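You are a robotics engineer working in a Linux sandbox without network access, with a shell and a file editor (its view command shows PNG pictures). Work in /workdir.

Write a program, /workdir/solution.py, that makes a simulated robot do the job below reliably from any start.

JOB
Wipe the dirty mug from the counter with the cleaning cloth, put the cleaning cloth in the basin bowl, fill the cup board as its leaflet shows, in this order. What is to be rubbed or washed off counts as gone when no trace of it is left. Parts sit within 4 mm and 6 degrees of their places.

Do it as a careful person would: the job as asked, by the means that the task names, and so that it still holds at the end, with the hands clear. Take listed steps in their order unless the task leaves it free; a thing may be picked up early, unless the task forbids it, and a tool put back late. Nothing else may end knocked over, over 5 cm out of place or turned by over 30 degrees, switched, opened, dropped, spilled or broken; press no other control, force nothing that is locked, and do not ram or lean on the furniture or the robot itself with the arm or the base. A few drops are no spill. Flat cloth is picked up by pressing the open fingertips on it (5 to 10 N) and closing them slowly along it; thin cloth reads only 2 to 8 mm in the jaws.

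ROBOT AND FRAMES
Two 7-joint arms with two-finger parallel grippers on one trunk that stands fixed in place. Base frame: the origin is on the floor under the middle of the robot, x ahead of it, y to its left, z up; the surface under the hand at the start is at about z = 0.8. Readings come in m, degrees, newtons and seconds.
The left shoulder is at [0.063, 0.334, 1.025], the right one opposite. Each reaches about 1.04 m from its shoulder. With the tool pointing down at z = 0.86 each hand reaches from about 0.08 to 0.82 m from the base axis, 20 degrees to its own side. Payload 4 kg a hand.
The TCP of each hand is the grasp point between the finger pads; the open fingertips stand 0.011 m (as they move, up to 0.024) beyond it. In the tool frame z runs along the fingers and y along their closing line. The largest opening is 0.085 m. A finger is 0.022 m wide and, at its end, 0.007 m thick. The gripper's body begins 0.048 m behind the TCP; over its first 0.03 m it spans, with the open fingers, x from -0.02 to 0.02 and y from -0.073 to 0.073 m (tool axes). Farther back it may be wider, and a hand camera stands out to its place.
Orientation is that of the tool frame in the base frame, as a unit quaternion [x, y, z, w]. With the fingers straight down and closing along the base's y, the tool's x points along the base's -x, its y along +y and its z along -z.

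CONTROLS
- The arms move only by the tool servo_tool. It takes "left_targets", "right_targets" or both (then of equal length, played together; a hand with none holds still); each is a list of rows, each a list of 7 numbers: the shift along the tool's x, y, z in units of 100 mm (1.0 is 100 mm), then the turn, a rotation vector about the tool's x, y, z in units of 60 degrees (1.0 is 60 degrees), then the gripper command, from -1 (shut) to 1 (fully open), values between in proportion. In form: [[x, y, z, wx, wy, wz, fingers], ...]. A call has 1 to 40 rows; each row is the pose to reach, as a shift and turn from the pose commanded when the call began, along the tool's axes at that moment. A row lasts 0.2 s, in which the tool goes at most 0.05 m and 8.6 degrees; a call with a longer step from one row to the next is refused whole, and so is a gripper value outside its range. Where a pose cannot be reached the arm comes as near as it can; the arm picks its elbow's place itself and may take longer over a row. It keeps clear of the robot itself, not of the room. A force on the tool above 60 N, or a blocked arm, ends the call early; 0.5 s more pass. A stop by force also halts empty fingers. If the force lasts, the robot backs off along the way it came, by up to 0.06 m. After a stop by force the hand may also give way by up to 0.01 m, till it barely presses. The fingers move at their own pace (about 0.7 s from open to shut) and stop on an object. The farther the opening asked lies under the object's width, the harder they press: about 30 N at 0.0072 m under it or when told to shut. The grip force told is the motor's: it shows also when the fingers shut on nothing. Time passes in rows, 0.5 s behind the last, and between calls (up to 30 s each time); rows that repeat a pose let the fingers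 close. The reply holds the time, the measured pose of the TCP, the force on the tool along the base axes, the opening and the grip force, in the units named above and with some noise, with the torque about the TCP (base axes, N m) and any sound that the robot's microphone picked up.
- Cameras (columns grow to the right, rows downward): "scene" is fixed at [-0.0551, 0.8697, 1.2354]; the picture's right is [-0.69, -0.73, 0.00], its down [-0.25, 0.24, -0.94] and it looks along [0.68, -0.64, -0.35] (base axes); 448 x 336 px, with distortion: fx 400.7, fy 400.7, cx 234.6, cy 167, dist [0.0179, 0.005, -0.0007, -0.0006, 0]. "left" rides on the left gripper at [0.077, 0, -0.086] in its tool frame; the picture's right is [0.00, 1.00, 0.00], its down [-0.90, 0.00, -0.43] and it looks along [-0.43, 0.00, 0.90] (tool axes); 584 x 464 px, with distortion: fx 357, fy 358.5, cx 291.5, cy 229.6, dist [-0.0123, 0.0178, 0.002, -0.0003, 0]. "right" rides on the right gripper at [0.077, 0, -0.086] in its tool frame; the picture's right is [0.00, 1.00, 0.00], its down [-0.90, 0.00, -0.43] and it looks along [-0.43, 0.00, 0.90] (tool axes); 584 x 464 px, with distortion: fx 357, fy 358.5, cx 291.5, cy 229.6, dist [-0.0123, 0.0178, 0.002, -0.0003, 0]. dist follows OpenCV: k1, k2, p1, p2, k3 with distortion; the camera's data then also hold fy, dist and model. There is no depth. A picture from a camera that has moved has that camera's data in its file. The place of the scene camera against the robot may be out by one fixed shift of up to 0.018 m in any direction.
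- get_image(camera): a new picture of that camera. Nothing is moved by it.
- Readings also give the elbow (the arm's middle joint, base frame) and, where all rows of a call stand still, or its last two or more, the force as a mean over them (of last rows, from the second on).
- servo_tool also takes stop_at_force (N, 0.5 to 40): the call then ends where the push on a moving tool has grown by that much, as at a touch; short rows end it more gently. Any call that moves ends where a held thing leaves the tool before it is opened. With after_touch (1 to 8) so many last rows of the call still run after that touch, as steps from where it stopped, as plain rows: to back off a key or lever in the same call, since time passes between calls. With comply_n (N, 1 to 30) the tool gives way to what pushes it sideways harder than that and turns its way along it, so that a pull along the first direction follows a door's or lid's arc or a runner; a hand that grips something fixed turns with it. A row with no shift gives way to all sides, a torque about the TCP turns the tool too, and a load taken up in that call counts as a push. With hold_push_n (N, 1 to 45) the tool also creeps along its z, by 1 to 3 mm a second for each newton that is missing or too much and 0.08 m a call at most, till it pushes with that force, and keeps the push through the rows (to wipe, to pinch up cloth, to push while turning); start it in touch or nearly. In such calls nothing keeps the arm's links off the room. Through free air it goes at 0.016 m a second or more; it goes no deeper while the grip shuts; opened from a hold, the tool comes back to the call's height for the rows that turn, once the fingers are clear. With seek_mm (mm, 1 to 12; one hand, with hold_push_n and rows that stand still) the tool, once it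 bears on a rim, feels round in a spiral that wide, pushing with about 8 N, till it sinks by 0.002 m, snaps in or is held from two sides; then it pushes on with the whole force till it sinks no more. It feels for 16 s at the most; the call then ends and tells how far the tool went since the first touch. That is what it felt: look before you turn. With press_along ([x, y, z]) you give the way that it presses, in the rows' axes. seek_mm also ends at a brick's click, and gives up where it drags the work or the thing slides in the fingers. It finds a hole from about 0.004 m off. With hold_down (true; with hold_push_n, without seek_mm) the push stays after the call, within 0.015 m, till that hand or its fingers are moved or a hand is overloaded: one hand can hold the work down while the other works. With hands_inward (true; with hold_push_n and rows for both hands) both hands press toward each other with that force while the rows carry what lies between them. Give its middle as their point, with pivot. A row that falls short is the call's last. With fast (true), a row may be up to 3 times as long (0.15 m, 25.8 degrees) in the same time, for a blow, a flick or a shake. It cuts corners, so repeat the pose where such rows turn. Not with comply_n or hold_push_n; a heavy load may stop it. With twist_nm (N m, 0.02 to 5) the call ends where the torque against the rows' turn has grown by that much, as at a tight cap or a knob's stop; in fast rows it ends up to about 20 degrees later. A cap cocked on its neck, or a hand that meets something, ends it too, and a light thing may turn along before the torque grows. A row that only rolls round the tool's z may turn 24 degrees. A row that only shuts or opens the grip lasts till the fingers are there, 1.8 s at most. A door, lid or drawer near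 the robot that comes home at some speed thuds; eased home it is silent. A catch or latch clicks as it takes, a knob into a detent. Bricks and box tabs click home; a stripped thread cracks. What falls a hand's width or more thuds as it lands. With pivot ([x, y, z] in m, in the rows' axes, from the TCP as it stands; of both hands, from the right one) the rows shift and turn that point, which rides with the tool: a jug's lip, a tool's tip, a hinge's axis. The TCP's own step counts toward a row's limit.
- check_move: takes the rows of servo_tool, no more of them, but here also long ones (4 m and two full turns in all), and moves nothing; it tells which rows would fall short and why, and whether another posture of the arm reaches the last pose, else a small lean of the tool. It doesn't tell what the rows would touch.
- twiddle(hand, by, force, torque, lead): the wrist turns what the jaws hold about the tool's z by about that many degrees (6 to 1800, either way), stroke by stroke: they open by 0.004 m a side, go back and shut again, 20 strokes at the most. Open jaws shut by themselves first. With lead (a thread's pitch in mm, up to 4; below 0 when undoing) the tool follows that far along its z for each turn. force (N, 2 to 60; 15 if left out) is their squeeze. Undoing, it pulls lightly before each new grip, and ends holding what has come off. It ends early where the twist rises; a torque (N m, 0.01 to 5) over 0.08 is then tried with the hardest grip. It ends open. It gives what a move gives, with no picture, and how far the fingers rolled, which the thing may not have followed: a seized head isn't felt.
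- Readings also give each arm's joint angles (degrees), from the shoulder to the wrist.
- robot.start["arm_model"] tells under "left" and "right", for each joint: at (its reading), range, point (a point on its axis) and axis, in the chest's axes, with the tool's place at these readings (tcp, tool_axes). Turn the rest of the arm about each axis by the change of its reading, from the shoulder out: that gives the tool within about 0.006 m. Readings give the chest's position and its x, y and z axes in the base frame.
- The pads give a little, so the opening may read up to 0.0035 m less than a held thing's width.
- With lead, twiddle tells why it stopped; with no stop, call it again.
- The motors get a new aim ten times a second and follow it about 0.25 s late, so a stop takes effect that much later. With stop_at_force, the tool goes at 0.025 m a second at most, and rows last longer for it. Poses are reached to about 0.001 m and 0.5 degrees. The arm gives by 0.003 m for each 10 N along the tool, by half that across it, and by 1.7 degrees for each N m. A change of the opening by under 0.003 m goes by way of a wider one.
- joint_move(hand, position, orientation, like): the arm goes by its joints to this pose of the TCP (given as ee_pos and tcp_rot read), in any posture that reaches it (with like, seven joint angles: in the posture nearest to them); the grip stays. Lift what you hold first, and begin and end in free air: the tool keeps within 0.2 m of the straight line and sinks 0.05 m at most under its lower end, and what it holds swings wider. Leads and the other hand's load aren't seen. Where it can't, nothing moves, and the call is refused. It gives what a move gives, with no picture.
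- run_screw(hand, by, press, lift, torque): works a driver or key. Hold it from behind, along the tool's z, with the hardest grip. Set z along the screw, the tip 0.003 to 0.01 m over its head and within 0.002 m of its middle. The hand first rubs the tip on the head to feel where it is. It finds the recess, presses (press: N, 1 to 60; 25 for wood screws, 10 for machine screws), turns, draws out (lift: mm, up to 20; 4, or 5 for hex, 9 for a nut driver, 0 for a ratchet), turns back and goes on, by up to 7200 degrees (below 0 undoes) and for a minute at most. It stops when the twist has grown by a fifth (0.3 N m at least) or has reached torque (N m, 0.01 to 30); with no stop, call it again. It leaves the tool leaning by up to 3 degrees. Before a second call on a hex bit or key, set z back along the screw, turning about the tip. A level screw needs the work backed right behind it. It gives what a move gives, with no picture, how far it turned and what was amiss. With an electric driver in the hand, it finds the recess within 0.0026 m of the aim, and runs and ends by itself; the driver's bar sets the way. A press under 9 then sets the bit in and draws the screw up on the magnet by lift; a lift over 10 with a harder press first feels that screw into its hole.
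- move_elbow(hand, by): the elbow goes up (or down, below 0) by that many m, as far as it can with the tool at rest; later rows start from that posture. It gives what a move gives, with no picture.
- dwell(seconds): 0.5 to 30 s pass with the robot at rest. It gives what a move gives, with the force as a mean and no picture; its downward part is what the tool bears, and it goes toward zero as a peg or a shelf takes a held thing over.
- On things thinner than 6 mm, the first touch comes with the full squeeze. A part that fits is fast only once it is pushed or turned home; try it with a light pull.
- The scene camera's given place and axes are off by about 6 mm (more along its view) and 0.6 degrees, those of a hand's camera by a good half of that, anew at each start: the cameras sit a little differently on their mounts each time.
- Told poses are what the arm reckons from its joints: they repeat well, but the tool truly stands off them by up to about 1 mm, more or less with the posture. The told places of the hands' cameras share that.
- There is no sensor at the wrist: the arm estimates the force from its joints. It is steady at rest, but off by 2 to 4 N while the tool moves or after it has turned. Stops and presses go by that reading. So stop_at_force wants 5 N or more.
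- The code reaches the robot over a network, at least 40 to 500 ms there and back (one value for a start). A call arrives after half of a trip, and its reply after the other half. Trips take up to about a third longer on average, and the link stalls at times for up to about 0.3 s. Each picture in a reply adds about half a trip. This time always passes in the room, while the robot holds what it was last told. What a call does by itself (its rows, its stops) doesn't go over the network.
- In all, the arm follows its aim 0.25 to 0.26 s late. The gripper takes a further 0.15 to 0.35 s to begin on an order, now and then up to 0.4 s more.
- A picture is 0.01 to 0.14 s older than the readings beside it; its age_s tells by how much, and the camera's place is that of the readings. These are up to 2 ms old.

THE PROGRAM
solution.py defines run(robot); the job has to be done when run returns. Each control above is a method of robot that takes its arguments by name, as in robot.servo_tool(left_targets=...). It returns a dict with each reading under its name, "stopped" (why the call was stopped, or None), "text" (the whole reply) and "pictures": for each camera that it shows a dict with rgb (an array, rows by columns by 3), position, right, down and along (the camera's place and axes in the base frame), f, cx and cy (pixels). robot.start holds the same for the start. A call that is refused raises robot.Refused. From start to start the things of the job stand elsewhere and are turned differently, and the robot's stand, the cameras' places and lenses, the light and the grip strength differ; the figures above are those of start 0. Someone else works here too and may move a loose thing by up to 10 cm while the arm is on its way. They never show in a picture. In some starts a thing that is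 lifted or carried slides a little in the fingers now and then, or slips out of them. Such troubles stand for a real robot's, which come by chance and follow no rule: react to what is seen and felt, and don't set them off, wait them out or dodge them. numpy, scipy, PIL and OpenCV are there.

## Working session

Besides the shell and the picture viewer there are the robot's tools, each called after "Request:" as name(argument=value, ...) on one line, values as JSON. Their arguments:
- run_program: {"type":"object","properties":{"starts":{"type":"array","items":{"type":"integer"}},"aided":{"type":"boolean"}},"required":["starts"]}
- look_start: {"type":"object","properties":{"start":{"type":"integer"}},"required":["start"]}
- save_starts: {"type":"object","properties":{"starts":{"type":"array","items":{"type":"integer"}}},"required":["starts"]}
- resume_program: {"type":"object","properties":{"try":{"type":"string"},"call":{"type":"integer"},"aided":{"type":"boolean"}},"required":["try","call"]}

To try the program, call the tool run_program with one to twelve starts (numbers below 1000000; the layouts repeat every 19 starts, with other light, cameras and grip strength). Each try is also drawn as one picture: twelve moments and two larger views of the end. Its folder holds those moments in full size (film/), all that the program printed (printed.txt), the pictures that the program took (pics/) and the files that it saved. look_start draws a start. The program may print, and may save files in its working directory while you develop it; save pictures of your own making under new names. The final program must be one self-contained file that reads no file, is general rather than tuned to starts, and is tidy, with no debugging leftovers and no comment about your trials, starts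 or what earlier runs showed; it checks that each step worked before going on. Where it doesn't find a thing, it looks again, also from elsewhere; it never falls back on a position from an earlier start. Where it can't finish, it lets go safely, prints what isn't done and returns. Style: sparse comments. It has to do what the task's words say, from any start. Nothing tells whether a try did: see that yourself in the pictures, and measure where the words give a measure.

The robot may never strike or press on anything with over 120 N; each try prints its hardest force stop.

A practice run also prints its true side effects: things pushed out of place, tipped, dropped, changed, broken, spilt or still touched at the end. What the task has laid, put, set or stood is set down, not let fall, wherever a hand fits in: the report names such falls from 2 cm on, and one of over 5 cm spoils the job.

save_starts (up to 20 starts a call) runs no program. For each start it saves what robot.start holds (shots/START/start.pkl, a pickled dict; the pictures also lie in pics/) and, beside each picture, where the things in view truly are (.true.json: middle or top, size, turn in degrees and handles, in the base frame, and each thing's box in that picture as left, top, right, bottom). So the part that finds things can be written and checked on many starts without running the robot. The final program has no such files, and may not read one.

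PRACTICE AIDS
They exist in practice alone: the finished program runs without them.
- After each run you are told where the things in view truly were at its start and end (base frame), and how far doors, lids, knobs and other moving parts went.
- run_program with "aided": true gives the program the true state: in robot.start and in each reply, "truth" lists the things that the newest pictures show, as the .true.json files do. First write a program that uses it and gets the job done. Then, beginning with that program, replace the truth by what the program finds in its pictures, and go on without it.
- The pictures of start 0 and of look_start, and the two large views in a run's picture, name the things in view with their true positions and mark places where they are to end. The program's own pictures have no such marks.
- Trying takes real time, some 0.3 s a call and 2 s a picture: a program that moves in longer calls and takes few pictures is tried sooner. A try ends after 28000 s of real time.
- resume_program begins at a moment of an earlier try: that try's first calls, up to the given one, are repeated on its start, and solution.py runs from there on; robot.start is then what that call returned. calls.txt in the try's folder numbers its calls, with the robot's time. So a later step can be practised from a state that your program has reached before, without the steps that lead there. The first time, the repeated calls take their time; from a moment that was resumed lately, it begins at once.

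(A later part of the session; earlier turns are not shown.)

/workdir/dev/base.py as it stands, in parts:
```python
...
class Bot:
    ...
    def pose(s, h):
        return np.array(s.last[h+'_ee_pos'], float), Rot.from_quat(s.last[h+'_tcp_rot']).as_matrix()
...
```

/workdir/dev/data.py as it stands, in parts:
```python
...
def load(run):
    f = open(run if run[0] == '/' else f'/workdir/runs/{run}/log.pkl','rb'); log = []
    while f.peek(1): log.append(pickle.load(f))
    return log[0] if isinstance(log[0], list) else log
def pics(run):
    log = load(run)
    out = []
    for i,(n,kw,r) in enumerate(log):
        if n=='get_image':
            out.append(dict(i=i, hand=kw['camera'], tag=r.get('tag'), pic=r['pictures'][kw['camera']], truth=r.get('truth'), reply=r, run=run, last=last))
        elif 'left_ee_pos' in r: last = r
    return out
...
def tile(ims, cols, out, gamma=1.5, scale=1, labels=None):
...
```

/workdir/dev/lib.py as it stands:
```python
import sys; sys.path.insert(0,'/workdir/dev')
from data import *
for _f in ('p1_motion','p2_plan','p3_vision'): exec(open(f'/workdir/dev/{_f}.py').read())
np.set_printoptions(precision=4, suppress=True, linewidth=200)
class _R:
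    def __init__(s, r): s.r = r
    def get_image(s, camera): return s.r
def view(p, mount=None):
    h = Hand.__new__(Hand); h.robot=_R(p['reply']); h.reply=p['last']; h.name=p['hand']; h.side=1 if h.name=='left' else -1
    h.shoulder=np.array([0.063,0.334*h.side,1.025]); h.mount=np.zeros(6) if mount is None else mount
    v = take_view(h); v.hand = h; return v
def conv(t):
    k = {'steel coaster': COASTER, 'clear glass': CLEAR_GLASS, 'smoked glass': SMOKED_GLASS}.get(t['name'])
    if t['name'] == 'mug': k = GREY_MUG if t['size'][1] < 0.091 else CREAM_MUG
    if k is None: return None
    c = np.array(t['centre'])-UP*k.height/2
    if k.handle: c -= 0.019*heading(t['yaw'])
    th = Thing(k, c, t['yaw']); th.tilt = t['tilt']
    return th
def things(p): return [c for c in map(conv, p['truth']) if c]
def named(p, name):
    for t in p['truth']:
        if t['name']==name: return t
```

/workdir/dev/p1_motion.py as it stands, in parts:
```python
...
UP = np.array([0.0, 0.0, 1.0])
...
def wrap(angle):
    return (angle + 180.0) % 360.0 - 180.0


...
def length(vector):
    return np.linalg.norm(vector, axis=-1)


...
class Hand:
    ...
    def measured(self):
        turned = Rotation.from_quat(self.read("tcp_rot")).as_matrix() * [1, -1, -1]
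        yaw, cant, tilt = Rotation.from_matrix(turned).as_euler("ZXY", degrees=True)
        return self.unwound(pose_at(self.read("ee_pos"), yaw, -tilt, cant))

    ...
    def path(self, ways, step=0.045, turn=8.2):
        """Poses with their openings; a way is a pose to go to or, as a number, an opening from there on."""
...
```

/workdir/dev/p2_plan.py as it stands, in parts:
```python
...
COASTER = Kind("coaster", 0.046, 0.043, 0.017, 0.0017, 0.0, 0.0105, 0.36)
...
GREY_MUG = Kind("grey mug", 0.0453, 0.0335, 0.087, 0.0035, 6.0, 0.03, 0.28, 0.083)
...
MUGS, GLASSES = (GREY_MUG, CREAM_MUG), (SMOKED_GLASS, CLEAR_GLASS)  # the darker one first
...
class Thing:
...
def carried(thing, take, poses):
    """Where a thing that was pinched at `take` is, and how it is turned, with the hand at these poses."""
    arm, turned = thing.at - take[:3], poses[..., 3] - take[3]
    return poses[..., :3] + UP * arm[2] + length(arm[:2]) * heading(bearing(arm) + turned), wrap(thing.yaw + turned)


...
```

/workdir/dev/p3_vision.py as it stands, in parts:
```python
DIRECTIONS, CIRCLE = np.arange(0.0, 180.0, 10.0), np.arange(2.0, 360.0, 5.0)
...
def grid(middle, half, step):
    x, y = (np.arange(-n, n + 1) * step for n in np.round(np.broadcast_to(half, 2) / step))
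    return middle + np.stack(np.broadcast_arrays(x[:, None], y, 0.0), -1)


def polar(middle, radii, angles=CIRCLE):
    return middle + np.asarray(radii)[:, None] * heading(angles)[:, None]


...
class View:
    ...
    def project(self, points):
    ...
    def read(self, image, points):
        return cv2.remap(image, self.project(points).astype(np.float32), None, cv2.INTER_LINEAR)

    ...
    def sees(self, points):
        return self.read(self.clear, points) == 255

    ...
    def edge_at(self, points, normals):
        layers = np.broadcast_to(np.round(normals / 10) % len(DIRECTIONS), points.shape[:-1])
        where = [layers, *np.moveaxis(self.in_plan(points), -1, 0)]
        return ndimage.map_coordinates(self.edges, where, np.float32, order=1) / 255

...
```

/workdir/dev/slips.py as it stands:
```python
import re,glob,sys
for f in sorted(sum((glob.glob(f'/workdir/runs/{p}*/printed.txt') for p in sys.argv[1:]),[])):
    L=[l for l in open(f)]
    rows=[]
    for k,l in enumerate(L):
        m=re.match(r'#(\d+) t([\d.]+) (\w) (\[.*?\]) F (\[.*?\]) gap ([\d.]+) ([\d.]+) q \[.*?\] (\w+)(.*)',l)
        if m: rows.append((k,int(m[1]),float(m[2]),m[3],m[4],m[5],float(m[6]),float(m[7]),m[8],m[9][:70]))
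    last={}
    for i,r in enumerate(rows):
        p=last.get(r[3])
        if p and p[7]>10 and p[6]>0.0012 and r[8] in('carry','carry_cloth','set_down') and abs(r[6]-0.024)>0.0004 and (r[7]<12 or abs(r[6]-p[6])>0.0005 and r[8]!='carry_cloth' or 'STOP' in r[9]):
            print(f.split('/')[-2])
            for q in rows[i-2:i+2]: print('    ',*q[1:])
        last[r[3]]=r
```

```bash
cd /workdir && python3 - <<'E'
exec(open('/workdir/dev/lib.py').read())
log=load('014_start15')
for i in (224,225,226,232,233,238):
    n,kw,r=log[i]
    print(i,n,len(kw.get('left_targets',[])), r.get('t'), r.get('left_ft_torque'))
    for t in r.get('truth') or []:
        if t['name']=='mug' and t['size'][1]!=0.092: print('    ',t['name'],t['centre'],t['size'],t['yaw'],t.get('tilt'))
        if 'towel' in t['name'] and i==224: print(t)
print(log[225][2].keys(), log[225][2]['pictures'].keys())
P=[p for p in pics('014_start15') if p['i'] in (222,238,240,246)]
tile([p['pic']['rgb'] for p in P],2,'/tmp/a.png')
E
sed -n '/^#240 /,/^#262 /p' runs/014_start8/printed.txt | cut -c1-200
```

```text
224 servo_tool 1 531.3 [0.35, -0.15, 0.15]
     mug [0.461, -0.058, 0.844] [0.128, 0.09, 0.087] -30.0 0
{'name': 'towel', 'centre': [0.647, -0.014, 0.841], 'corners': [[0.756, 0.17, 0.832], [0.559, 0.173, 0.809], [0.519, -0.188, 0.809], [0.757, -0.194, 0.834]], 'top_z': 0.927, 'own_corners': [[0.559, 0.173, 0.809], [0.519, -0.188, 0.809], [0.757, -0.194, 0.834], [0.756, 0.17, 0.832]], 'lies_open': 0.45}
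225 servo_tool 4 532.8 [0.01, -0.19, 0.0]
     mug [0.446, -0.071, 0.859] [0.128, 0.09, 0.087] -30.0 26
226 servo_tool 22 537.1 [0.42, -0.01, 0.06]
     mug [0.611, 0.162, 0.837] [0.128, 0.09, 0.087] -99.0 84
232 servo_tool 1 544.4 [0.29, -0.21, 0.14]
     mug [0.61, 0.161, 0.837] [0.128, 0.09, 0.087] -99.0 84
233 servo_tool 2 545.5 [0.23, -0.09, 0.1]
     mug [0.61, 0.161, 0.837] [0.128, 0.09, 0.087] -99.0 84
238 get_image 0 None None
     mug [0.61, 0.161, 0.837] [0.128, 0.09, 0.087] -99.0 84
dict_keys(['stopped', 'text', 't', 'left_ee_pos', 'left_tcp_rot', 'left_wrist_force', 'left_ft_torque', 'left_finger_gap', 'left_grip_force', 'left_joint angles', 'left_elbow', 'right_ee_pos', 'right_tcp_rot', 'right_wrist_force', 'right_ft_torque', 'right_finger_gap', 'right_grip_force', 'right_joint angles', 'right_elbow', "left joints allow a turn about the tool's z of", 'chest position', 'chest axes', 'truth', 'pictures', 'tag']) dict_keys([])
#240 t549.4 l [0.3535, 0.0147, 0.8817] F [-0.4, 0.7, -0.5] gap 0.006 28.9 q [38, 30, -7, 100, -3, 53, 30] carry  
#241 t551.0 l [0.3526, 0.0146, 0.9291] F [-1.2, -0.1, -3.7] gap 0.006 29.2 q [38, 26, -7, 97, -3, 61, 30] carry  
#242 t556.4 l [0.5579, 0.4718, 0.9289] F [-0.1, 0.5, -3.5] gap 0.0056 27.6 q [8, 34, 39, 90, -26, 60, -54] carry  
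#243 t558.0 l [0.6478, 0.5059, 0.9297] F [-1.1, 1.6, -2.6] gap 0.0056 27.2 q [3, 46, 41, 68, -31, 70, -73] carry  
#244 pic left place_on_board/carry
DBG   held board 12.761557245850565
#245 t560.4 l [0.6489, 0.5054, 0.9278] F [0.0, 0.6, -1.2] gap 0.0056 27.5 q [4, 46, 43, 68, -32, 70, -72] set_down STOP stopped in row 4 (left hand): the force on the tool changed by as much as was as
#246 t561.7 l [0.6485, 0.5043, 0.9277] F [-0.3, -0.3, -1.0] gap 0.0241 0.1 q [4, 46, 43, 68, -32, 70, -72] set_down  
#247 t563.1 l [0.6486, 0.5052, 0.9726] F [0.2, -0.2, -0.4] gap 0.0241 0.2 q [3, 44, 43, 63, -31, 77, -74] set_down  
#248 t567.4 l [0.6434, 0.5264, 0.9707] F [-0.5, -2.1, 0.9] gap 0.0852 0.0 q [-17, 35, 11, 75, -20, 58, 43] travel  
#249 pic left place_on_board/locate
DBG locate cream mug [0.6897 0.522  0.818 ] 0.3998089814186096 0.17 -37.0 False
DBG see board Board(at=array([0.6151, 0.4475, 0.82  ]), yaw=-86.30726755211685) 13.084690578877925
DBG RESULT cream mug [0.1547 2.0958 0.    ] 49.307267552116855 None
DBG carry cream mug left 0.36294287350530646 [ 0.6463  0.5216  0.8999 90.5     0.     -6.4   ] [ 0.661   0.5526  0.8999 41.1927  0.     -6.4   ] 0.030000000000000027
#250 t572.7 l [0.6452, 0.5218, 0.9451] F [0.0, -0.9, 0.2] gap 0.0304 0.1 q [-2, 45, 37, 64, -30, 74, -53] travel  
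#251 pic left place_on_board/carry/check_unmoved
DBG   prepinch 0.2514721
#252 t576.6 l [0.6457, 0.5217, 0.8994] F [-0.3, 0.5, 0.8] gap 0.0304 0.2 q [-2, 47, 36, 69, -31, 67, -52] carry  
#253 t577.9 l [0.6457, 0.5215, 0.8996] F [-0.1, 0.4, 0.8] gap 0.0048 27.3 q [-2, 47, 36, 69, -31, 67, -52] carry  
#254 t579.2 l [0.6453, 0.5212, 0.9291] F [-0.8, 1.1, -2.8] gap 0.0048 26.8 q [-2, 46, 36, 66, -30, 72, -53] carry  
#255 t581.9 l [0.66, 0.5524, 0.9297] F [-0.5, -0.6, -1.7] gap 0.0048 27.0 q [-14, 50, 25, 52, -26, 80, -6] carry  
#256 pic left place_on_board/carry
DBG   held board 18.25940588980913
#257 t584.6 l [0.6608, 0.5517, 0.9071] F [-1.9, -0.6, -3.1] gap 0.0048 27.5 q [-14, 52, 24, 54, -26, 77, -6] set_down  
#258 t586.5 l [0.6606, 0.5523, 0.9] F [2.2, 0.3, -1.8] gap 0.0048 26.7 q [-14, 52, 24, 55, -26, 76, -6] set_down  
#259 t587.7 l [0.6606, 0.5523, 0.9001] F [1.4, 0.9, -0.2] gap 0.0241 0.1 q [-14, 52, 24, 54, -26, 77, -6] set_down  
#260 t589.8 l [0.6608, 0.552, 0.9445] F [2.2, -0.1, -0.6] gap 0.0241 0.0 q [-14, 50, 24, 49, -25, 83, -8] set_down  
#261 t593.2 l [0.6426, 0.5269, 0.9701] F [1.9, -1.1, 0.5] gap 0.0848 0.1 q [-16, 35, 13, 76, -21, 57, 44] travel  
#262 pic left place_on_board/locate
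```

View /tmp/a.png

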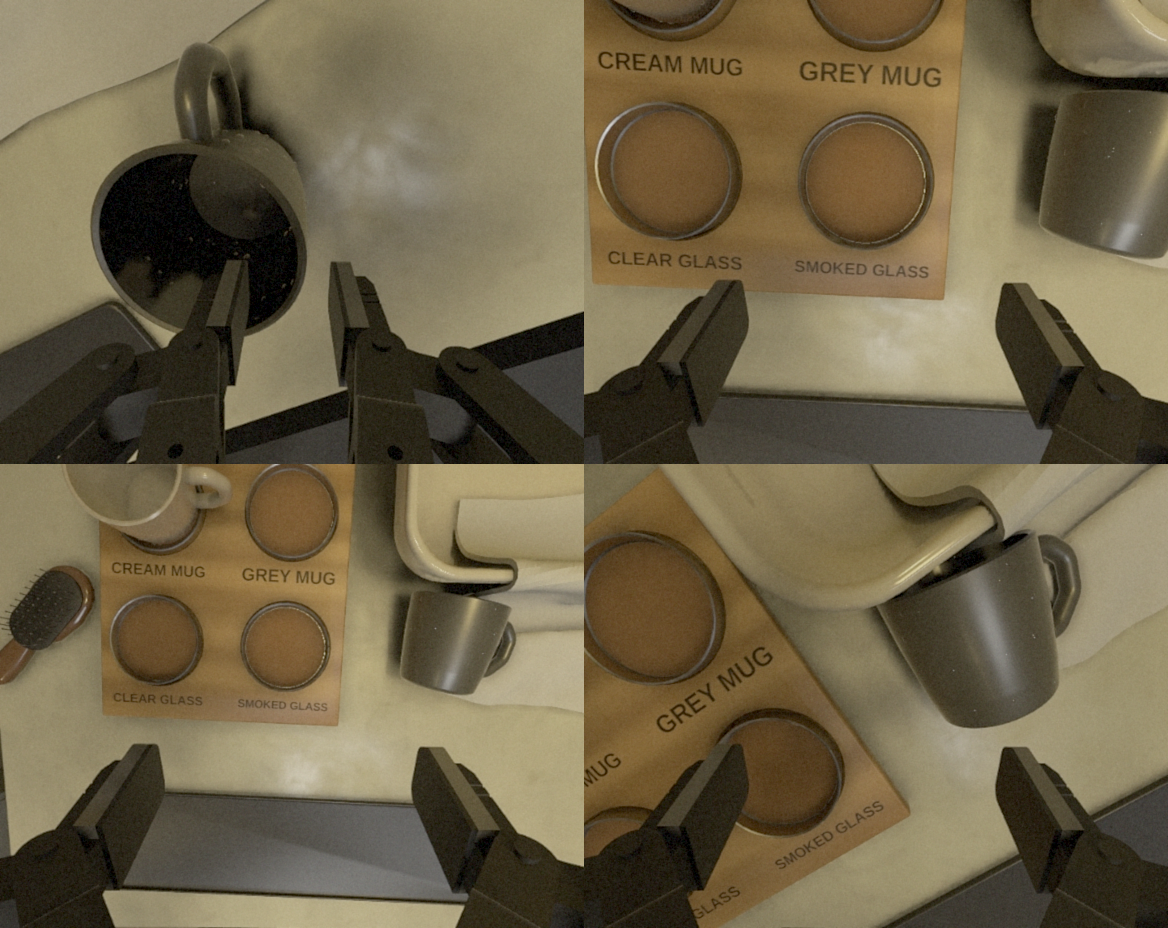

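```bash
cd /workdir && cat dev/audit.py; python3 dev/audit.py - 014_start8 014_start10 014_start21 014_start17 | cut -c1-200
```

```text
"""per carry: estimate error before, tilt while held, offset and tilt after"""
exec(open('/workdir/dev/lib.py').read())
import re
def audit(run, only=None):
    P = {p['i']: p for p in pics(run)}; last=None; out=[]
    for line in open(f'/workdir/runs/{run}/printed.txt'):
        m = re.match(r'#(\d+) pic', line)
        if m: last = P[int(m[1])]
        m = re.match(r'DBG locate (\D+) \[(.*?)\] (\S+) (\S+)', line)
        if m:
            est = np.array(m[2].split(), float); T = [t for t in things(last) if t.kind.name == m[1]]
            if not T: print('   none in view', m[1], m[3]); continue
            t = min(T, key=lambda t: apart(t.at, est)); loc = (t, est, float(m[3]), last)
        m = re.match(r'DBG carry (\D+) (left|right) (\S+) \[(.*?)\] \[(.*?)\]', line)
        if m: take, put = np.array(m[4].split(), float), np.array(m[5].split(), float); cur = f"{m[1]:12} {m[2][0]} yaw {take[3]:4.0f}>{put[3]:4.0f} t{take[4]:2.0f} c{take[5]:4.1f} esterr {np.round((loc[1]-loc[0].at)[:2]*1000,1)} tilt0 {loc[0].tilt}"; out.append(cur)
        if line.startswith('DBG   held'):
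            T=[t for t in things(last) if t.kind is loc[0].kind]
            if T: t=min(T,key=lambda t: apart(t.at, last['last']['left_ee_pos'])); out[-1] += f" heldtilt {t.tilt} ev {float(line.split()[-1]):.0f}"
        m = re.match(r'DBG RESULT (\D+) \[(.*?)\] (\S+)', line)
        if m:
            t = loc[0]; b = named(loc[3], 'cup board'); B = Board(np.array([*b['centre'][:2], BOARD_TOP]), b['yaw'])
            off = min(((t.at-B.point(r))[:2] for r in RECESSES), key=length)
            s = f" | #{loc[3]['i']} seen {np.array(m[2].split(), float)[:2].round(1)} true {np.round(off*1000,1)} z {t.at[2]:.4f} tilt {t.tilt}"
            if out and '|' not in out[-1]: out[-1] += s
            else: out.append(f"{m[1]:12} recheck"+s)
    print('==', run); print('\n'.join(o for o in out if not only or only in o))
if __name__ == '__main__':
    for r in sys.argv[2:]: audit(r, sys.argv[1] if sys.argv[1] != '-' else None)
== 014_start8
grey mug     r yaw   28>  35 t 0 c 6.0 esterr [-0.3  0.7] tilt0 0
coaster      l yaw   38>  38 t 0 c-0.0 esterr [ 0.7 -1. ] tilt0 0 heldtilt 0 ev 12 | #147 seen [-0.7  4.7] true [-0.5  4.8] z 0.8175 tilt 4
coaster      l yaw    8>   8 t 0 c-0.0 esterr [0.1 0.1] tilt0 4 heldtilt 0 ev 24 | #160 seen [-0.4 -0.6] true [-0.5  0.8] z 0.8135 tilt 0
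coaster      l yaw   38>  38 t 0 c-0.0 esterr [ 1.  -1.5] tilt0 0 heldtilt 0 ev 13 | #175 seen [-0.3  0.4] true [-0.1  1.2] z 0.8135 tilt 0
coaster      l yaw  -22> -22 t 0 c-0.0 esterr [ 1.2 -1.5] tilt0 0 heldtilt 0 ev 12 | #190 seen [-0.6 -0.9] true [ 0.2 -0.8] z 0.8135 tilt 0
coaster      l yaw  -22> -22 t 0 c-0.0 esterr [0.7 0.7] tilt0 0 heldtilt 0 ev 10 | #205 seen [ 0.3 -0.5] true [ 0.6 -0.4] z 0.8135 tilt 0
grey mug     l yaw  -84>  94 t 0 c-6.0 esterr [-0.3  0.1] tilt0 0 heldtilt 1 ev 10 | #221 seen [-1.  -2.2] true [-0.8 -0.2] z 0.8185 tilt 0
grey mug     l yaw   18>  19 t 0 c-6.0 esterr [ 0.5 -2.7] tilt0 0 heldtilt 1 ev 9 | #234 seen [-0.8 -1. ] true [-0.2  0.8] z 0.8185 tilt 0
cream mug    l yaw  -73> 109 t 0 c-6.4 esterr [0.3 1.2] tilt0 0 heldtilt 44 ev 13 | #249 seen [0.2 2.1] true [0.5 2.3] z 0.8180 tilt 0
cream mug    l yaw   90>  41 t 0 c-6.4 esterr [ 0.1 -0.2] tilt0 0 heldtilt 0 ev 18 | #262 seen [-0.2  1. ] true [-0.1  1. ] z 0.8180 tilt 0
smoked glass l yaw   -8>  -8 t 0 c-4.5 esterr [-0.3 -1. ] tilt0 0 heldtilt 0 ev 10 | #277 seen [-2.   0.7] true [-0.8  1.2] z 0.8185 tilt 0
clear glass  r yaw  -15> -15 t 0 c 5.4 esterr [3. 1.] tilt0 0
clear glass  l yaw  -52> -52 t 0 c 5.4 esterr [-0.3 -0.5] tilt0 0 heldtilt 1 ev 12 | #306 seen [-0.1 -1.6] true [-0.4 -0.4] z 0.8185 tilt 0
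grey mug     recheck | #308 seen [ 6.2 -3.8] true [ 6.8 -2.3] z 0.8185 tilt 0
grey mug     l yaw   53>  64 t 0 c-6.0 esterr [-0.  -1.9] tilt0 0 heldtilt 1 ev 7 | #321 seen [-0.5 -0.5] true [-0.2  0.8] z 0.8185 tilt 0
cream mug    recheck | #323 seen [-0.8  2.1] true [-0.1  1. ] z 0.8180 tilt 0
smoked glass recheck | #325 seen [-1.8  0.5] true [-0.8  1.2] z 0.8185 tilt 0
== 014_start10
grey mug     r yaw    8>   2 t 0 c 6.0 esterr [0.5 2. ] tilt0 0
coaster      l yaw   52>  52 t 0 c-0.0 esterr [-1.  -0.5] tilt0 0 heldtilt 0 ev 16 | #128 seen [-0.5  0.5] true [-0.5  0.2] z 0.8135 tilt 0
coaster      l yaw   15>  30 t 0 c-0.0 esterr [-1.3 -0.2] tilt0 0 heldtilt 1 ev 8 | #143 seen [-0.3 -0.1] true [-0.1 -0.2] z 0.8135 tilt 0
coaster      l yaw  -22> -22 t 0 c-0.0 esterr [-0.5  1.5] tilt0 0 heldtilt 0 ev 6 | #160 seen [-1.4  1.3] true [-0.8  1.8] z 0.8135 tilt 0
coaster      l yaw  -45> -45 t 0 c-0.0 esterr [-1.3  0.5] tilt0 0 heldtilt 0 ev 5 | #175 seen [-1.2  0.5] true [-1.4  0.4] z 0.8135 tilt 0
cream mug    l yaw  -53> -57 t 0 c 6.4 esterr [-0.8  0.2] tilt0 0 heldtilt 0 ev 8 | #190 seen [-2.2  2.3] true [-0.5  0.1] z 0.8180 tilt 0
cream mug    l yaw   58>  55 t 0 c-6.4 esterr [-2.4  1.4] tilt0 0 heldtilt 0 ev 22 | #203 seen [-1.4  1.7] true [-0.5  1.1] z 0.8180 tilt 0
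cream mug    l yaw   56>  55 t 0 c-6.4 esterr [-1.7 -0.2] tilt0 0 heldtilt 0 ev 22 | #216 seen [0.  0.3] true [0.8 0.1] z 0.8180 tilt 0
grey mug     r yaw   28> -60 t 0 c 6.0 esterr [-2.1 -1.1] tilt0 0
grey mug     l yaw  -24> -95 t 0 c 6.0 esterr [-0.4 -0. ] tilt0 0 heldtilt 1 ev 12 | #245 seen [-2.4  1.2] true [-3.4  0.8] z 0.8185 tilt 0
grey mug     l yaw   43>  40 t 0 c-6.0 esterr [-1.6 -0.4] tilt0 0 heldtilt 1 ev 10 | #258 seen [-1.9  0.8] true [-3.1  0.7] z 0.8185 tilt 0
smoked glass l yaw  -38> -38 t27 c-4.5 esterr [-0.5  0.2] tilt0 0 heldtilt 2 ev 6 | #273 seen [-2.3  3.1] true [-2.4  3.4] z 0.8185 tilt 0
smoked glass l yaw   -0>   0 t 0 c 4.5 esterr [-1.9 -0.2] tilt0 0 heldtilt 0 ev 8 | #286 seen [-1.8 -0.3] true [-1.4 -0.6] z 0.8185 tilt 0
clear glass  r yaw  -30> -30 t 0 c 5.4 esterr [0.  3.5] tilt0 0
clear glass  l yaw  -45> -45 t 0 c-5.4 esterr [-1.3  1.3] tilt0 0 heldtilt 0 ev 6 | #315 seen [-0.2 -0.4] true [ 0.2 -0.2] z 0.8185 tilt 0
cream mug    recheck | #317 seen [0.1 0.7] true [0.8 0.1] z 0.8180 tilt 0
grey mug     recheck | #319 seen [-2.   0.6] true [-3.1  0.7] z 0.8185 tilt 0
smoked glass recheck | #321 seen [-1.7 -0.4] true [-1.4 -0.6] z 0.8185 tilt 0
== 014_start21
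grey mug     r yaw  -88>  45 t 0 c-6.0 esterr [1.9 0.2] tilt0 0
grey mug     r yaw   20>  22 t 0 c-6.0 esterr [1.9 1.7] tilt0 0
coaster      l yaw    8>  38 t 0 c-0.0 esterr [1.5 1.5] tilt0 0 heldtilt 1 ev 9 | #156 seen [ 0.7 -0.1] true [0.6 0.3] z 0.8135 tilt 0
coaster      l yaw  -45> -45 t 0 c 0.0 esterr [1.5 1.3] tilt0 0 heldtilt 0 ev 12 | #173 seen [-0.6  0.3] true [-0.4  0.5] z 0.8135 tilt 0
coaster      l yaw  -38> -38 t 0 c-0.0 esterr [1.  1.3] tilt0 0 heldtilt 0 ev 5 | #188 seen [ 0.4 -0.1] true [0.4 0.3] z 0.8135 tilt 0
coaster      l yaw  -45> -45 t 0 c-0.0 esterr [1.7 1.3] tilt0 0 heldtilt 0 ev 8 | #203 seen [-0.4  1. ] true [0.5 1.5] z 0.8135 tilt 0
cream mug    l yaw  -18> -94 t 0 c 6.4 esterr [1.9 1.4] tilt0 0 heldtilt 0 ev 6 | #218 seen [-0.8  4.5] true [0.6 4.4] z 0.8180 tilt 0
cream mug    l yaw   42>  40 t 0 c-6.4 esterr [-0.2  2.1] tilt0 0 heldtilt 1 ev 19 | #231 seen [-1.4  3.4] true [0.3 3.4] z 0.8180 tilt 0
cream mug    l yaw   42>  40 t 0 c-6.4 esterr [-0.3  1.6] tilt0 0 heldtilt 1 ev 19 | #244 seen [0.4 0.7] true [2.3 0.4] z 0.8180 tilt 0
grey mug     r yaw   20> -60 t 0 c-6.0 esterr [-3.  0.] tilt0 0
grey mug     l yaw  -49>-102 t 0 c 6.0 esterr [1.8 0.3] tilt0 0 heldtilt 1 ev 7 | #273 seen [0.3 2. ] true [0.6 3.2] z 0.8185 tilt 0
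smoked glass l yaw  -68> -68 t27 c 4.5 esterr [1.5 1. ] tilt0 0 heldtilt 1 ev 15 | #288 seen [-2.9  2. ] true [-2.6  2.3] z 0.8185 tilt 0
smoked glass l yaw   -8>  -8 t 0 c-4.5 esterr [0.6 1.7] tilt0 0 heldtilt 1 ev 8 | #301 seen [0.5 1.8] true [0.4 2.3] z 0.8185 tilt 0
clear glass  r yaw  -22> -22 t 0 c 5.4 esterr [-1.5  3.5] tilt0 0
clear glass  l yaw  -52> -52 t 0 c 5.4 esterr [1.  1.7] tilt0 0 heldtilt 0 ev 11 | #330 seen [-0.6 -0.3] true [-0.5  0.5] z 0.8185 tilt 0
cream mug    recheck | #332 seen [ 0.5 -0.1] true [2.3 0.4] z 0.8180 tilt 0
grey mug     recheck | #334 seen [0.4 2.2] true [0.6 3.2] z 0.8185 tilt 0
smoked glass recheck | #336 seen [0.3 2. ] true [0.4 2.3] z 0.8185 tilt 0
== 014_start17
grey mug     r yaw  -66>  95 t 0 c-6.0 esterr [-0.2 -1.1] tilt0 0
coaster      l yaw    8>   8 t 0 c-0.0 esterr [ 0. -1.] tilt0 0 heldtilt 0 ev 17 | #127 seen [1.7 0.1] true [1.6 1.3] z 0.8135 tilt 0
coaster      l yaw    0>   8 t 0 c-0.0 esterr [ 0. -1.] tilt0 0 heldtilt 0 ev 10 | #142 seen [-0.2 -0.2] true [-1.4  0.5] z 0.8135 tilt 0
coaster      l yaw  -30> -30 t 0 c-0.0 esterr [ 0.  -0.5] tilt0 0 heldtilt 0 ev 5 | #157 seen [-0.5 -0.7] true [-0.6 -0.7] z 0.8135 tilt 0
coaster      l yaw  -45> -45 t 0 c-0.0 esterr [-0.3 -0.8] tilt0 0 heldtilt 0 ev 7 | #172 seen [0.9 0.1] true [ 0.5 -0.5] z 0.8135 tilt 0
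cream mug    l yaw   12> -87 t 0 c 6.4 esterr [ 1.  -0.7] tilt0 0 heldtilt 1 ev 6 | #187 seen [-1.3 -0.3] true [-1.4  0.4] z 0.8180 tilt 0
grey mug     r yaw   25> -68 t 0 c-6.0 esterr [3.3 0.9] tilt0 0
grey mug     l yaw  -36> -95 t 0 c 6.0 esterr [ 0.8 -1.2] tilt0 0 heldtilt 1 ev 11 | #216 seen [-0.3  0.5] true [-0.7  2.2] z 0.8185 tilt 0
clear glass  r yaw  -30> -30 t 0 c 5.4 esterr [2.7 0. ] tilt0 0
clear glass  l yaw  -52> -52 t 0 c 5.4 esterr [ 0. -1.] tilt0 0 heldtilt 0 ev 11 | #245 seen [-0.6 -0.6] true [-1.5 -1.5] z 0.8185 tilt 0
smoked glass r yaw  -22> -22 t 0 c 4.5 esterr [ 2.  -1.3] tilt0 0
smoked glass l yaw  -52> -52 t 0 c 4.5 esterr [-0.3 -0.8] tilt0 0 heldtilt 0 ev 11 | #274 seen [-1.5 -1.2] true [-0.6 -1.7] z 0.8185 tilt 0
cream mug    recheck | #276 seen [-0.8 -1.3] true [-1.4  0.4] z 0.8180 tilt 0
grey mug     recheck | #278 seen [0.1 0.6] true [-0.7  2.2] z 0.8185 tilt 0
clear glass  recheck | #280 seen [-0.3 -1.5] true [-1.5 -1.5] z 0.8185 tilt 0
```

```bash
cd /workdir && python3 - <<'E'
exec(open('/workdir/dev/lib.py').read())
log=load('014_start8')
for i in range(236,250):
    n,kw,r=log[i]
    print(i,n,len(kw.get('left_targets',[])), r.get('t'), r.get('left_ft_torque'), r.get('left_wrist_force'), [(t['centre'],t['yaw'],t.get('tilt')) for t in r.get('truth') or [] if t['name']=='mug'])
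P=[p for p in pics('014_start8') if p['i'] in (236,238,244,249)]
tile([p['pic']['rgb'] for p in P],2,'/tmp/a.png',scale=0.8)
E
grep -n -A3 "^#236" runs/014_start8/printed.txt | cut -c1-250
```

```text
236 get_image 0 None None None [([0.699, 0.367, 0.862], -88.0, 0), ([0.311, 0.02, 0.844], 92.0, 0)]
237 servo_tool 6 544.2 [-0.09, 0.39, 0.08] [1.4, 0.2, 0.3] [([0.699, 0.367, 0.862], -88.0, 0), ([0.311, 0.02, 0.844], 92.0, 0)]
238 get_image 0 None None None [([0.699, 0.367, 0.862], -88.0, 0), ([0.311, 0.02, 0.844], 92.0, 0)]
239 servo_tool 10 547.9 [-0.05, -0.01, 0.09] [-0.3, 0.4, -1.0] [([0.699, 0.367, 0.862], -88.0, 0), ([0.311, 0.02, 0.844], 92.0, 0)]
240 servo_tool 1 549.4 [-0.09, -0.21, 0.19] [-0.4, 0.7, -0.5] [([0.699, 0.367, 0.862], -88.0, 0), ([0.311, 0.02, 0.844], 92.0, 0)]
241 servo_tool 4 551.0 [0.08, -0.38, -0.18] [-1.2, -0.1, -3.7] [([0.699, 0.367, 0.862], -88.0, 0), ([0.31, 0.015, 0.865], 97.0, 7)]
242 servo_tool 23 556.4 [-0.27, 0.1, 0.16] [-0.1, 0.5, -3.5] [([0.699, 0.367, 0.862], -88.0, 0), ([0.599, 0.426, 0.895], -115.0, 44)]
243 servo_tool 4 558.0 [-0.12, -0.05, -0.13] [-1.1, 1.6, -2.6] [([0.703, 0.364, 0.862], -97.0, 1), ([0.7, 0.473, 0.896], -99.0, 44)]
244 get_image 0 None None None [([0.703, 0.363, 0.862], -97.0, 1), ([0.701, 0.473, 0.896], -99.0, 44)]
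245 servo_tool 5 560.4 [0.25, 0.17, 0.27] [0.0, 0.6, -1.2] [([0.703, 0.364, 0.862], -97.0, 1), ([0.703, 0.474, 0.897], -100.0, 45)]
246 servo_tool 1 561.7 [0.21, -0.03, 0.11] [-0.3, -0.3, -1.0] [([0.703, 0.364, 0.862], -97.0, 0), ([0.707, 0.508, 0.884], -46.0, 41)]
247 servo_tool 3 563.1 [0.09, -0.05, 0.03] [0.2, -0.2, -0.4] [([0.703, 0.364, 0.862], -97.0, 0), ([0.705, 0.511, 0.862], -36.0, 0)]
248 servo_tool 18 567.4 [0.42, -0.06, 0.28] [-0.5, -2.1, 0.9] [([0.703, 0.364, 0.862], -97.0, 0), ([0.705, 0.511, 0.862], -36.0, 0)]
249 get_image 0 None None None [([0.703, 0.364, 0.862], -97.0, 0), ([0.705, 0.511, 0.862], -36.0, 0)]
339:#236 pic left place_on_board/locate
340-DBG locate cream mug [0.312  0.0022 0.8   ] 0.5068917059898377 0.17 92.0 False
341-DBG carry cream mug left 0.659655065572049 [  0.3535   0.0149   0.8819 -73.       0.      -6.4   ] [  0.6489   0.5054   0.8999 108.8748   0.      -6.4   ] 0.04800000000000004
342-#237 t544.2 l [0.3532, 0.0147, 0.9265] F [1.4, 0.2, 0.3] gap 0.03 0.0 q [38, 26, -7, 97, -3, 60, 30] travel  
```

View /tmp/a.png

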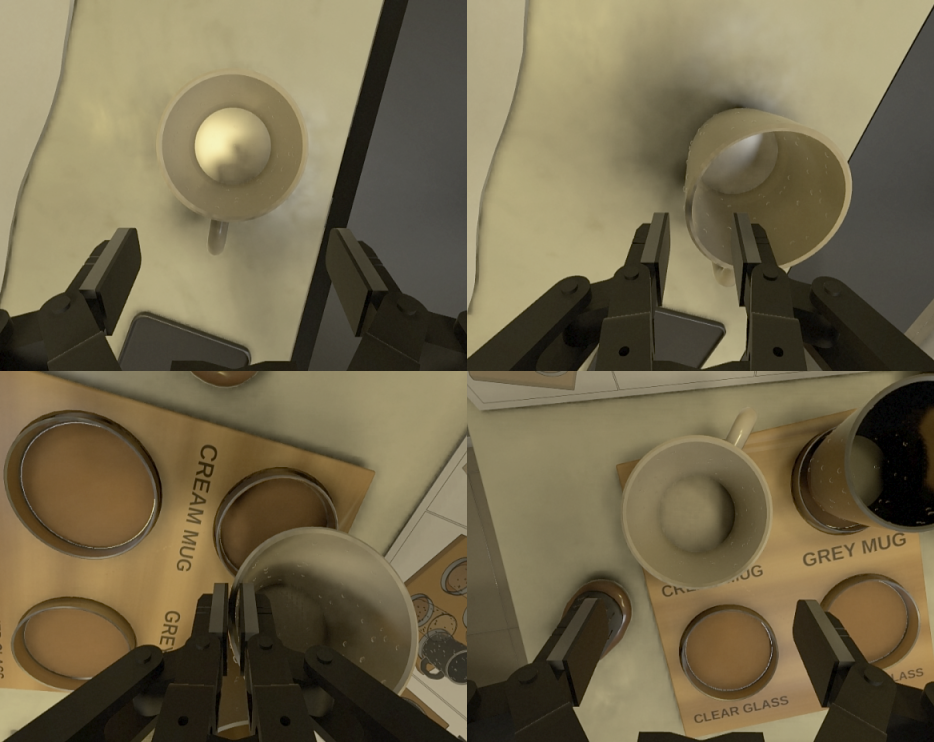

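```bash
cd /workdir
python3 - <<'E'
exec(open('/workdir/dev/lib.py').read())
P=[p for p in pics('014_start8') if p['hand']=='left' and ('locate' in p['tag'] or 'carry' in p['tag'])]
ims=[];lab=[]
for p in P:
    g=[t for t in things(p) if t.kind is GREY_MUG]
    if not g: continue
    v=view(p); c=v.project(g[0].top-UP*0.02).astype(int)
    if 60<c[0]<540 and 60<c[1]<400 and length(v.lens-g[0].top)<0.22:
        im=np.pad(p['pic']['rgb'],((130,130),(130,130),(0,0)))[c[1]:c[1]+260,c[0]:c[0]+260]
        ims.append(im); lab.append(f"{p['i']} {p['tag'][-22:]}")
tile(ims[:20],5,'/tmp/a.png',gamma=2.0,labels=lab)
E
```

```text
(no output)
```

View /tmp/a.png

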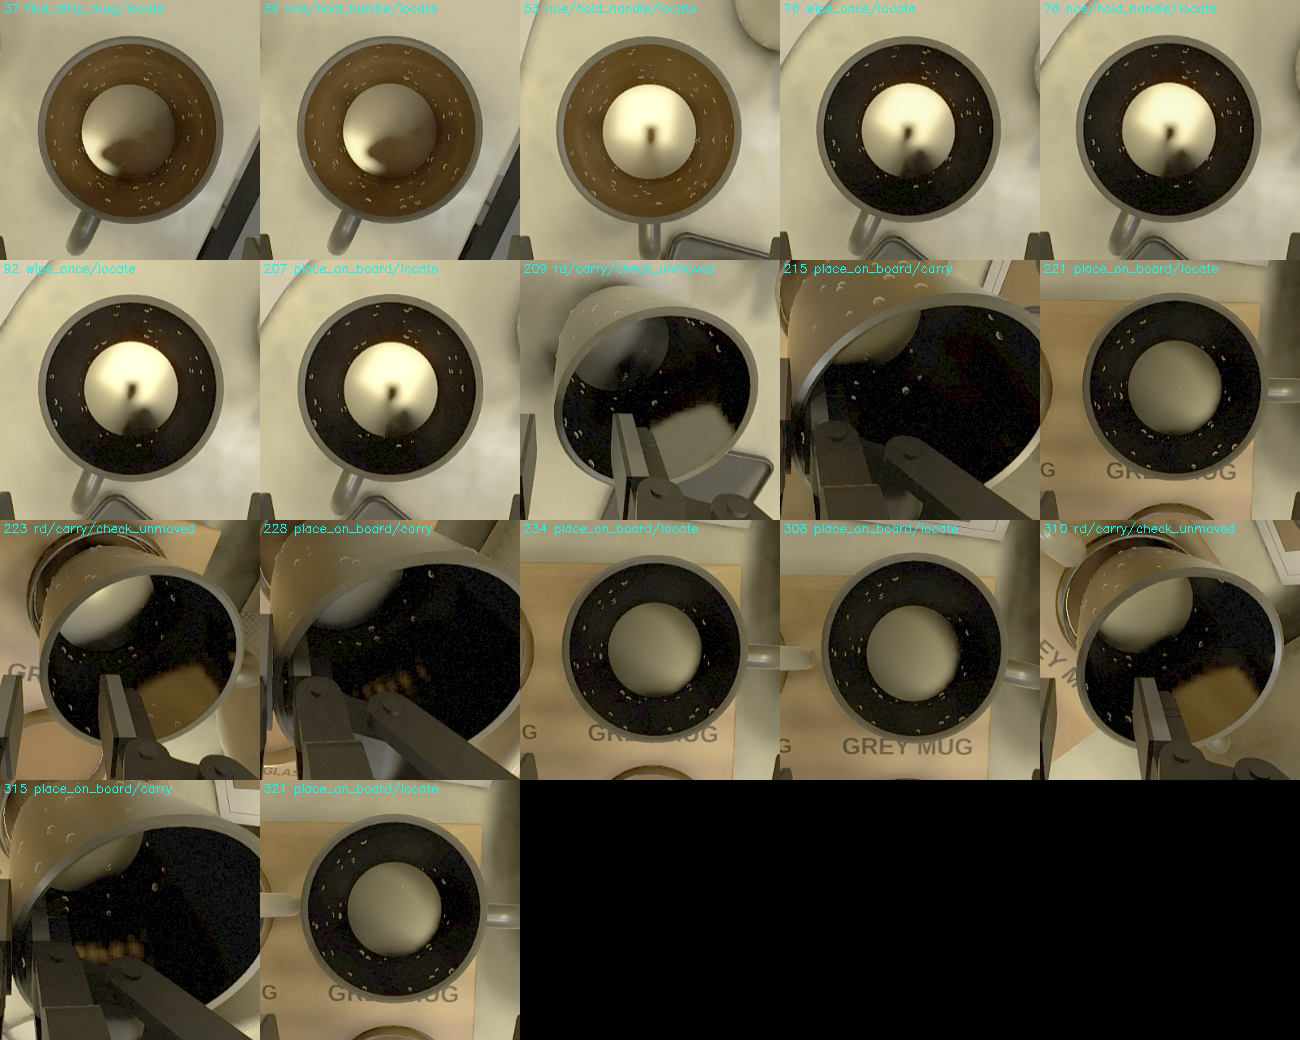

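```bash
cd /workdir && cat dev/mkloc.py; cat > dev/mkheld.py <<'E'
import sys; sys.path.insert(0,'/workdir/dev')
from data import *
import re
for run in sys.argv[1:]:
    P={p['i']:p for p in pics(run)}; out=[]
    for line in open(f'/workdir/runs/{run}/printed.txt'):
        m = re.match(r'DBG locate (\D+) \[(.*?)\] (\S+) (\S+) ?(\S*)', line)
        if m: at=np.array(m[2].split(),float); yaw=float(m[5] or 0)
        m = re.match(r'DBG cal .*\) \[(.*?)\] \[', line)
        if m: mount=np.array(m[1].split(),float)
        m = re.match(r'DBG carry (\D+) (left|right) (\S+) \[(.*?)\] \[(.*?)\]', line)
        if m: cur=dict(kind=m[1], take=np.array(m[4].split(),float), at=at, yaw=yaw)
        m = re.match(r'#(\d+) pic \w+ (\S*)', line)
        if m and m[2].endswith('/carry'): out.append({**P[int(m[1])], **cur, 'mount':mount})
    pickle.dump(out, open(f'/tmp/held_{run}.pkl','wb'))
E
python3 dev/mkheld.py $(ls runs | grep -E '^01[34]'); ls /tmp/held_* | wc -l; df -h /tmp /workdir | tail -2; grep "DBG cal" runs/014_start8/printed.txt | cut -c1-200
```

```text
"""caches the locate pictures of runs with mount, kind, estimate and truth"""
exec(open('/workdir/dev/lib.py').read())
import re
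for run in sys.argv[1:]:
    P = {p['i']: p for p in pics(run)}; out=[]; mount=np.zeros(6); board=None
    for line in open(f'/workdir/runs/{run}/printed.txt'):
        m = re.match(r'#(\d+) pic', line)
        if m: last = P[int(m[1])]
        m = re.match(r'DBG cal Board.*?\) \[(.*?)\]', line)
        if m: mount=np.array(m[1].split(),float)
        m = re.match(r'DBG locate (\D+) \[(.*?)\] (\S+) (\S+)', line)
        if m:
            p=dict(last); p['last']={k:v for k,v in p['last'].items() if k!='pictures'}
            p.update(kind=m[1], est=np.array(m[2].split(),float), clarity=float(m[3]), height=float(m[4]), mount=mount if p['hand']=='left' else np.zeros(6)); out.append(p)
    pickle.dump(out,open(f'/tmp/loc_{run}.pkl','wb')); print(run,len(out),mount)
24
/dev/vda        252G  6.1G   76G   8% /
/dev/vda        252G  6.1G   76G   8% /
DBG cal Board(at=array([0.6146, 0.4263, 0.82  ]), yaw=-85.49899371990533) [ 0.0004  0.0009 -0.0106  0.0034 -0.0005  0.0004] [(Board(at=array([0.6146, 0.4263, 0.82  ]), yaw=-85.47073698470157), 108.676
```

```bash
cd /workdir && cat > /tmp/t1.py <<'E'
exec(open('/workdir/dev/lib.py').read())
K={k.name:k for k in (COASTER,*MUGS,*GLASSES)}
def rim_score(view, kind, foot):
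    tops = grid(foot+UP*kind.height, 0.004, 0.0005)
    best=0
    for lift in (-0.004,-0.002,0,0.002,0.004):
        rings = tops[...,None,None,:] + UP*lift + polar(0,[kind.radius,kind.radius-kind.wall])
        seen = view.sees(polar(foot+UP*kind.height,[kind.radius]))[:,0]
        e = view.edge_at(rings, CIRCLE[:,None]).max(-1)
        best=max(best,e[...,seen].mean(-1).max())
    return best
res={}
for f in sorted(glob.glob('/tmp/held_01*.pkl')):
    for p in pickle.load(open(f,'rb')):
        kind=K[p['kind']]; v=view(p,p['mount']); pose=v.hand.measured()
        pose[3]=p['take'][3]+wrap(pose[3]-p['take'][3])
        foot,_=carried(Thing(kind,p['at'],p['yaw']),p['take'],pose)
        T=[t for t in things(p) if t.kind is kind]; t=min(T,key=lambda t:length(t.at-foot))
        s=[rim_score(v,kind,foot+UP*d) for d in (0,0.012,0.02)]
        res.setdefault(kind.name,[]).append((*np.round(s,2),p['run'],p['i'],t.tilt,np.round((t.at-foot)*1000), p['take'][4]))
for k,R in res.items():
    R.sort(key=lambda r:r[0]); print(k,len(R),'nominal pct',np.percentile([r[0] for r in R],[10,50,90]),'off12 max',np.percentile([r[1] for r in R],[50,90,100]),'off20',np.percentile([r[2] for r in R],[50,90,100]))
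    for r in R[:5]: print('   ',*r)
E
time python3 /tmp/t1.py
```

```text
coaster 94 nominal pct [0.553 0.61  0.65 ] off12 max [0.44  0.557 0.63 ] off20 [0.33 0.43 0.49]
    0.5 0.46 0.22 014_start17 166 0 [1. 0. 2.] 0.0
    0.52 0.41 0.29 013_start21 295 0 [ 1. -0.  4.] 0.0
    0.52 0.43 0.27 014_start21 167 0 [-1. -1.  1.] 0.0
    0.53 0.45 0.28 013_start21 310 0 [-0. -0.  4.] 0.0
    0.53 0.43 0.41 014_start17 151 0 [-0.  1.  2.] 0.0
cream mug 37 nominal pct [0.46  0.52  0.694] off12 max [0.44  0.592 0.64 ] off20 [0.29 0.32 0.38]
    0.18 0.12 0.11 014_start8 244 44 [ 15. -28.   4.] 0.0
    0.45 0.55 0.33 013_start6 191 0 [-1.  1.  0.] 0.0
    0.45 0.4 0.3 014_start21 238 1 [0. 0. 0.] 0.0
    0.46 0.3 0.26 013_start0 173 0 [-1.  0.  0.] 0.0
    0.46 0.44 0.27 013_start37 208 0 [-0.  1.  0.] 0.0
grey mug 30 nominal pct [0.489 0.655 0.73 ] off12 max [0.46  0.542 0.6  ] off20 [0.26 0.31 0.37]
    0.45 0.29 0.29 013_start6 220 1 [-0.  2. -8.] 0.0
    0.47 0.59 0.28 014_start33 225 1 [0. 1. 1.] 0.0
    0.48 0.47 0.26 013_start21 354 1 [-1.  0.  0.] 0.0
    0.49 0.34 0.29 013_start37 237 1 [-1.  1. -0.] 0.0
    0.5 0.48 0.22 013_start21 367 0 [0. 0. 0.] 0.0
clear glass 41 nominal pct [0.27 0.36 0.47] off12 max [0.27 0.41 0.47] off20 [0.24 0.33 0.38]
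    0.22 0.17 0.21 013_start6 278 0 [ -0.   1. -12.] 0.0
    0.23 0.2 0.3 013_start4 321 0 [-1. -0.  2.] 0.0
    0.26 0.21 0.26 013_start1 278 0 [ 0. -0.  0.] 0.0
    0.26 0.23 0.28 014_start4 295 0 [-0. -1.  1.] 0.0
    0.27 0.22 0.26 013_start21 411 0 [-0. -1.  1.] 0.0
smoked glass 31 nominal pct [0.35 0.46 0.61] off12 max [0.35 0.54 0.6 ] off20 [0.26 0.32 0.37]
    0.26 0.35 0.3 013_start4 292 0 [-2. -1.  2.] 0.0
    0.26 0.27 0.36 014_start4 266 0 [-1. -1.  1.] 0.0
    0.3 0.22 0.28 014_start24 271 0 [-1. -0. -0.] 0.0
    0.35 0.36 0.23 013_start16 255 1 [-2.  1.  1.] 27.0
    0.35 0.2 0.19 013_start3 338 0 [1. 0. 0.] 0.0
real	2m48.661s
user	2m45.513s
sys	0m4.239s
```

```bash
cd /workdir && cat > dev/slides.py <<'E'
"""true offset of the held thing after each call of a carry, where it is unusual"""
exec(open('/workdir/dev/lib.py').read())
import re
K={k.name:k for k in (COASTER,*MUGS,*GLASSES)}
for run in sys.argv[1:]:
    log=load(run); cur=None; n=0
    def flush():
        if cur and any(r[2]>4 or abs(r[1][2])>5.5 for r in cur['rows']):
            print(run,cur['kind'].name, ' | '.join(f"#{r[0]} {r[5]} dt{r[6]:.1f} d{r[1]} tilt{r[2]} gap{r[3]} f{r[4]}" for r in cur['rows']))
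    for line in open(f'/workdir/runs/{run}/printed.txt'):
        m = re.match(r'DBG carry (\D+) (left|right) ', line)
        if m: flush(); cur=dict(kind=K[m[1]],hand=m[2],ref=None,rows=[],done=False); n+=1
        m = re.match(r'#(\d+) t', line)
        if m and cur and not cur['done']:
            r=log[int(m[1])][2]; h=cur['hand']; tag=r['tag'].split('/')[-1]
            if tag not in('carry','set_down') or not r.get('truth'): continue
            H=Hand.__new__(Hand); H.reply=r; H.name=h; H.shoulder=np.array([0.063,0.334*(1 if h=='left' else -1),1.025]); pose=H.measured()
            T=[t for t in things(r) if t.kind is cur['kind']]
            if not T: continue
            t=min(T,key=lambda t:length(t.top-pose[:3]))
            if cur['ref'] is None:
                if r[h+'_grip_force']>8: cur['ref']=(t,pose,r['t'])
                continue
            if 0.023<H.gap<0.025: cur['done']=True; continue
            foot,_=carried(cur['ref'][0],cur['ref'][1],pose)
            cur['rows'].append((m[1],np.round((t.at-foot)*1000).astype(int),t.tilt,H.gap,r[h+'_grip_force'],tag[0],r['t']-cur['ref'][2]))
    flush()
E
python3 dev/slides.py $(ls runs | grep -E '^01[34]') | cut -c1-330
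```

```text
013_start0 clear glass #202 c dt1.4 d[0 1 0] tilt0 gap0.0051 f27.6 | #203 c dt8.0 d[ 1  0 -7] tilt0 gap0.0048 f27.7 | #205 s dt10.2 d[ 1  0 -7] tilt0 gap0.0048 f27.5 | #206 s dt11.9 d[ 1 -1 -7] tilt0 gap0.0048 f27.7
013_start37 coaster #173 c dt1.5 d[  8   7 -45] tilt0 gap0.0 f13.1 | #174 c dt2.6 d[  8   7 -44] tilt0 gap0.0 f17.2
013_start4 coaster #117 c dt1.6 d[ 0  0 -1] tilt0 gap0.0032 f24.8 | #118 c dt6.0 d[-99  43 -30] tilt0 gap0.0 f21.3
013_start4 coaster #156 c dt1.6 d[0 1 1] tilt0 gap0.004 f25.4 | #157 c dt4.8 d[ 35  49 -29] tilt0 gap0.004 f25.1 | #159 s dt7.8 d[ 36  50 -16] tilt0 gap0.004 f24.7
013_start6 grey mug #218 c dt2.6 d[2 0 0] tilt1 gap0.0051 f40.1 | #219 c dt7.3 d[ 0  2 -8] tilt1 gap0.0045 f39.4 | #221 s dt12.8 d[ 0  2 -8] tilt1 gap0.0045 f39.3 | #222 s dt14.7 d[ 1  1 -7] tilt0 gap0.0045 f39.2
013_start6 clear glass #276 c dt1.3 d[ 0  1 -7] tilt0 gap0.0045 f39.4 | #277 c dt5.8 d[  0   1 -12] tilt0 gap0.0045 f39.0 | #279 s dt8.2 d[  1   0 -11] tilt0 gap0.0045 f39.0 | #280 s dt9.9 d[  1   0 -11] tilt1 gap0.0045 f39.9
014_start15 coaster #148 c dt1.5 d[  0   7 -42] tilt4 gap0.006 f0.0 | #149 c dt2.7 d[  0   7 -45] tilt0 gap0.0 f19.3
014_start15 grey mug #225 c dt1.5 d[-15 -13 -34] tilt26 gap0.0136 f0.0 | #226 c dt5.8 d[   2 -157  -56] tilt84 gap0.0 f19.1
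014_start17 coaster #119 c dt1.4 d[1 0 0] tilt0 gap0.0037 f34.7 | #120 c dt5.0 d[1 0 0] tilt0 gap0.0037 f34.7 | #122 s dt7.5 d[  0   1 -10] tilt0 gap0.0 f29.1 | #123 s dt9.3 d[  0   1 -11] tilt0 gap0.0 f29.9
014_start8 cream mug #241 c dt1.6 d[  2  -5 -26] tilt7 gap0.006 f29.2 | #242 c dt7.0 d[  5 -32   4] tilt44 gap0.0056 f27.6 | #243 c dt8.6 d[ 14 -29   4] tilt44 gap0.0056 f27.2 | #245 s dt11.0 d[ 16 -28   7] tilt45 gap0.0056 f27.5
```

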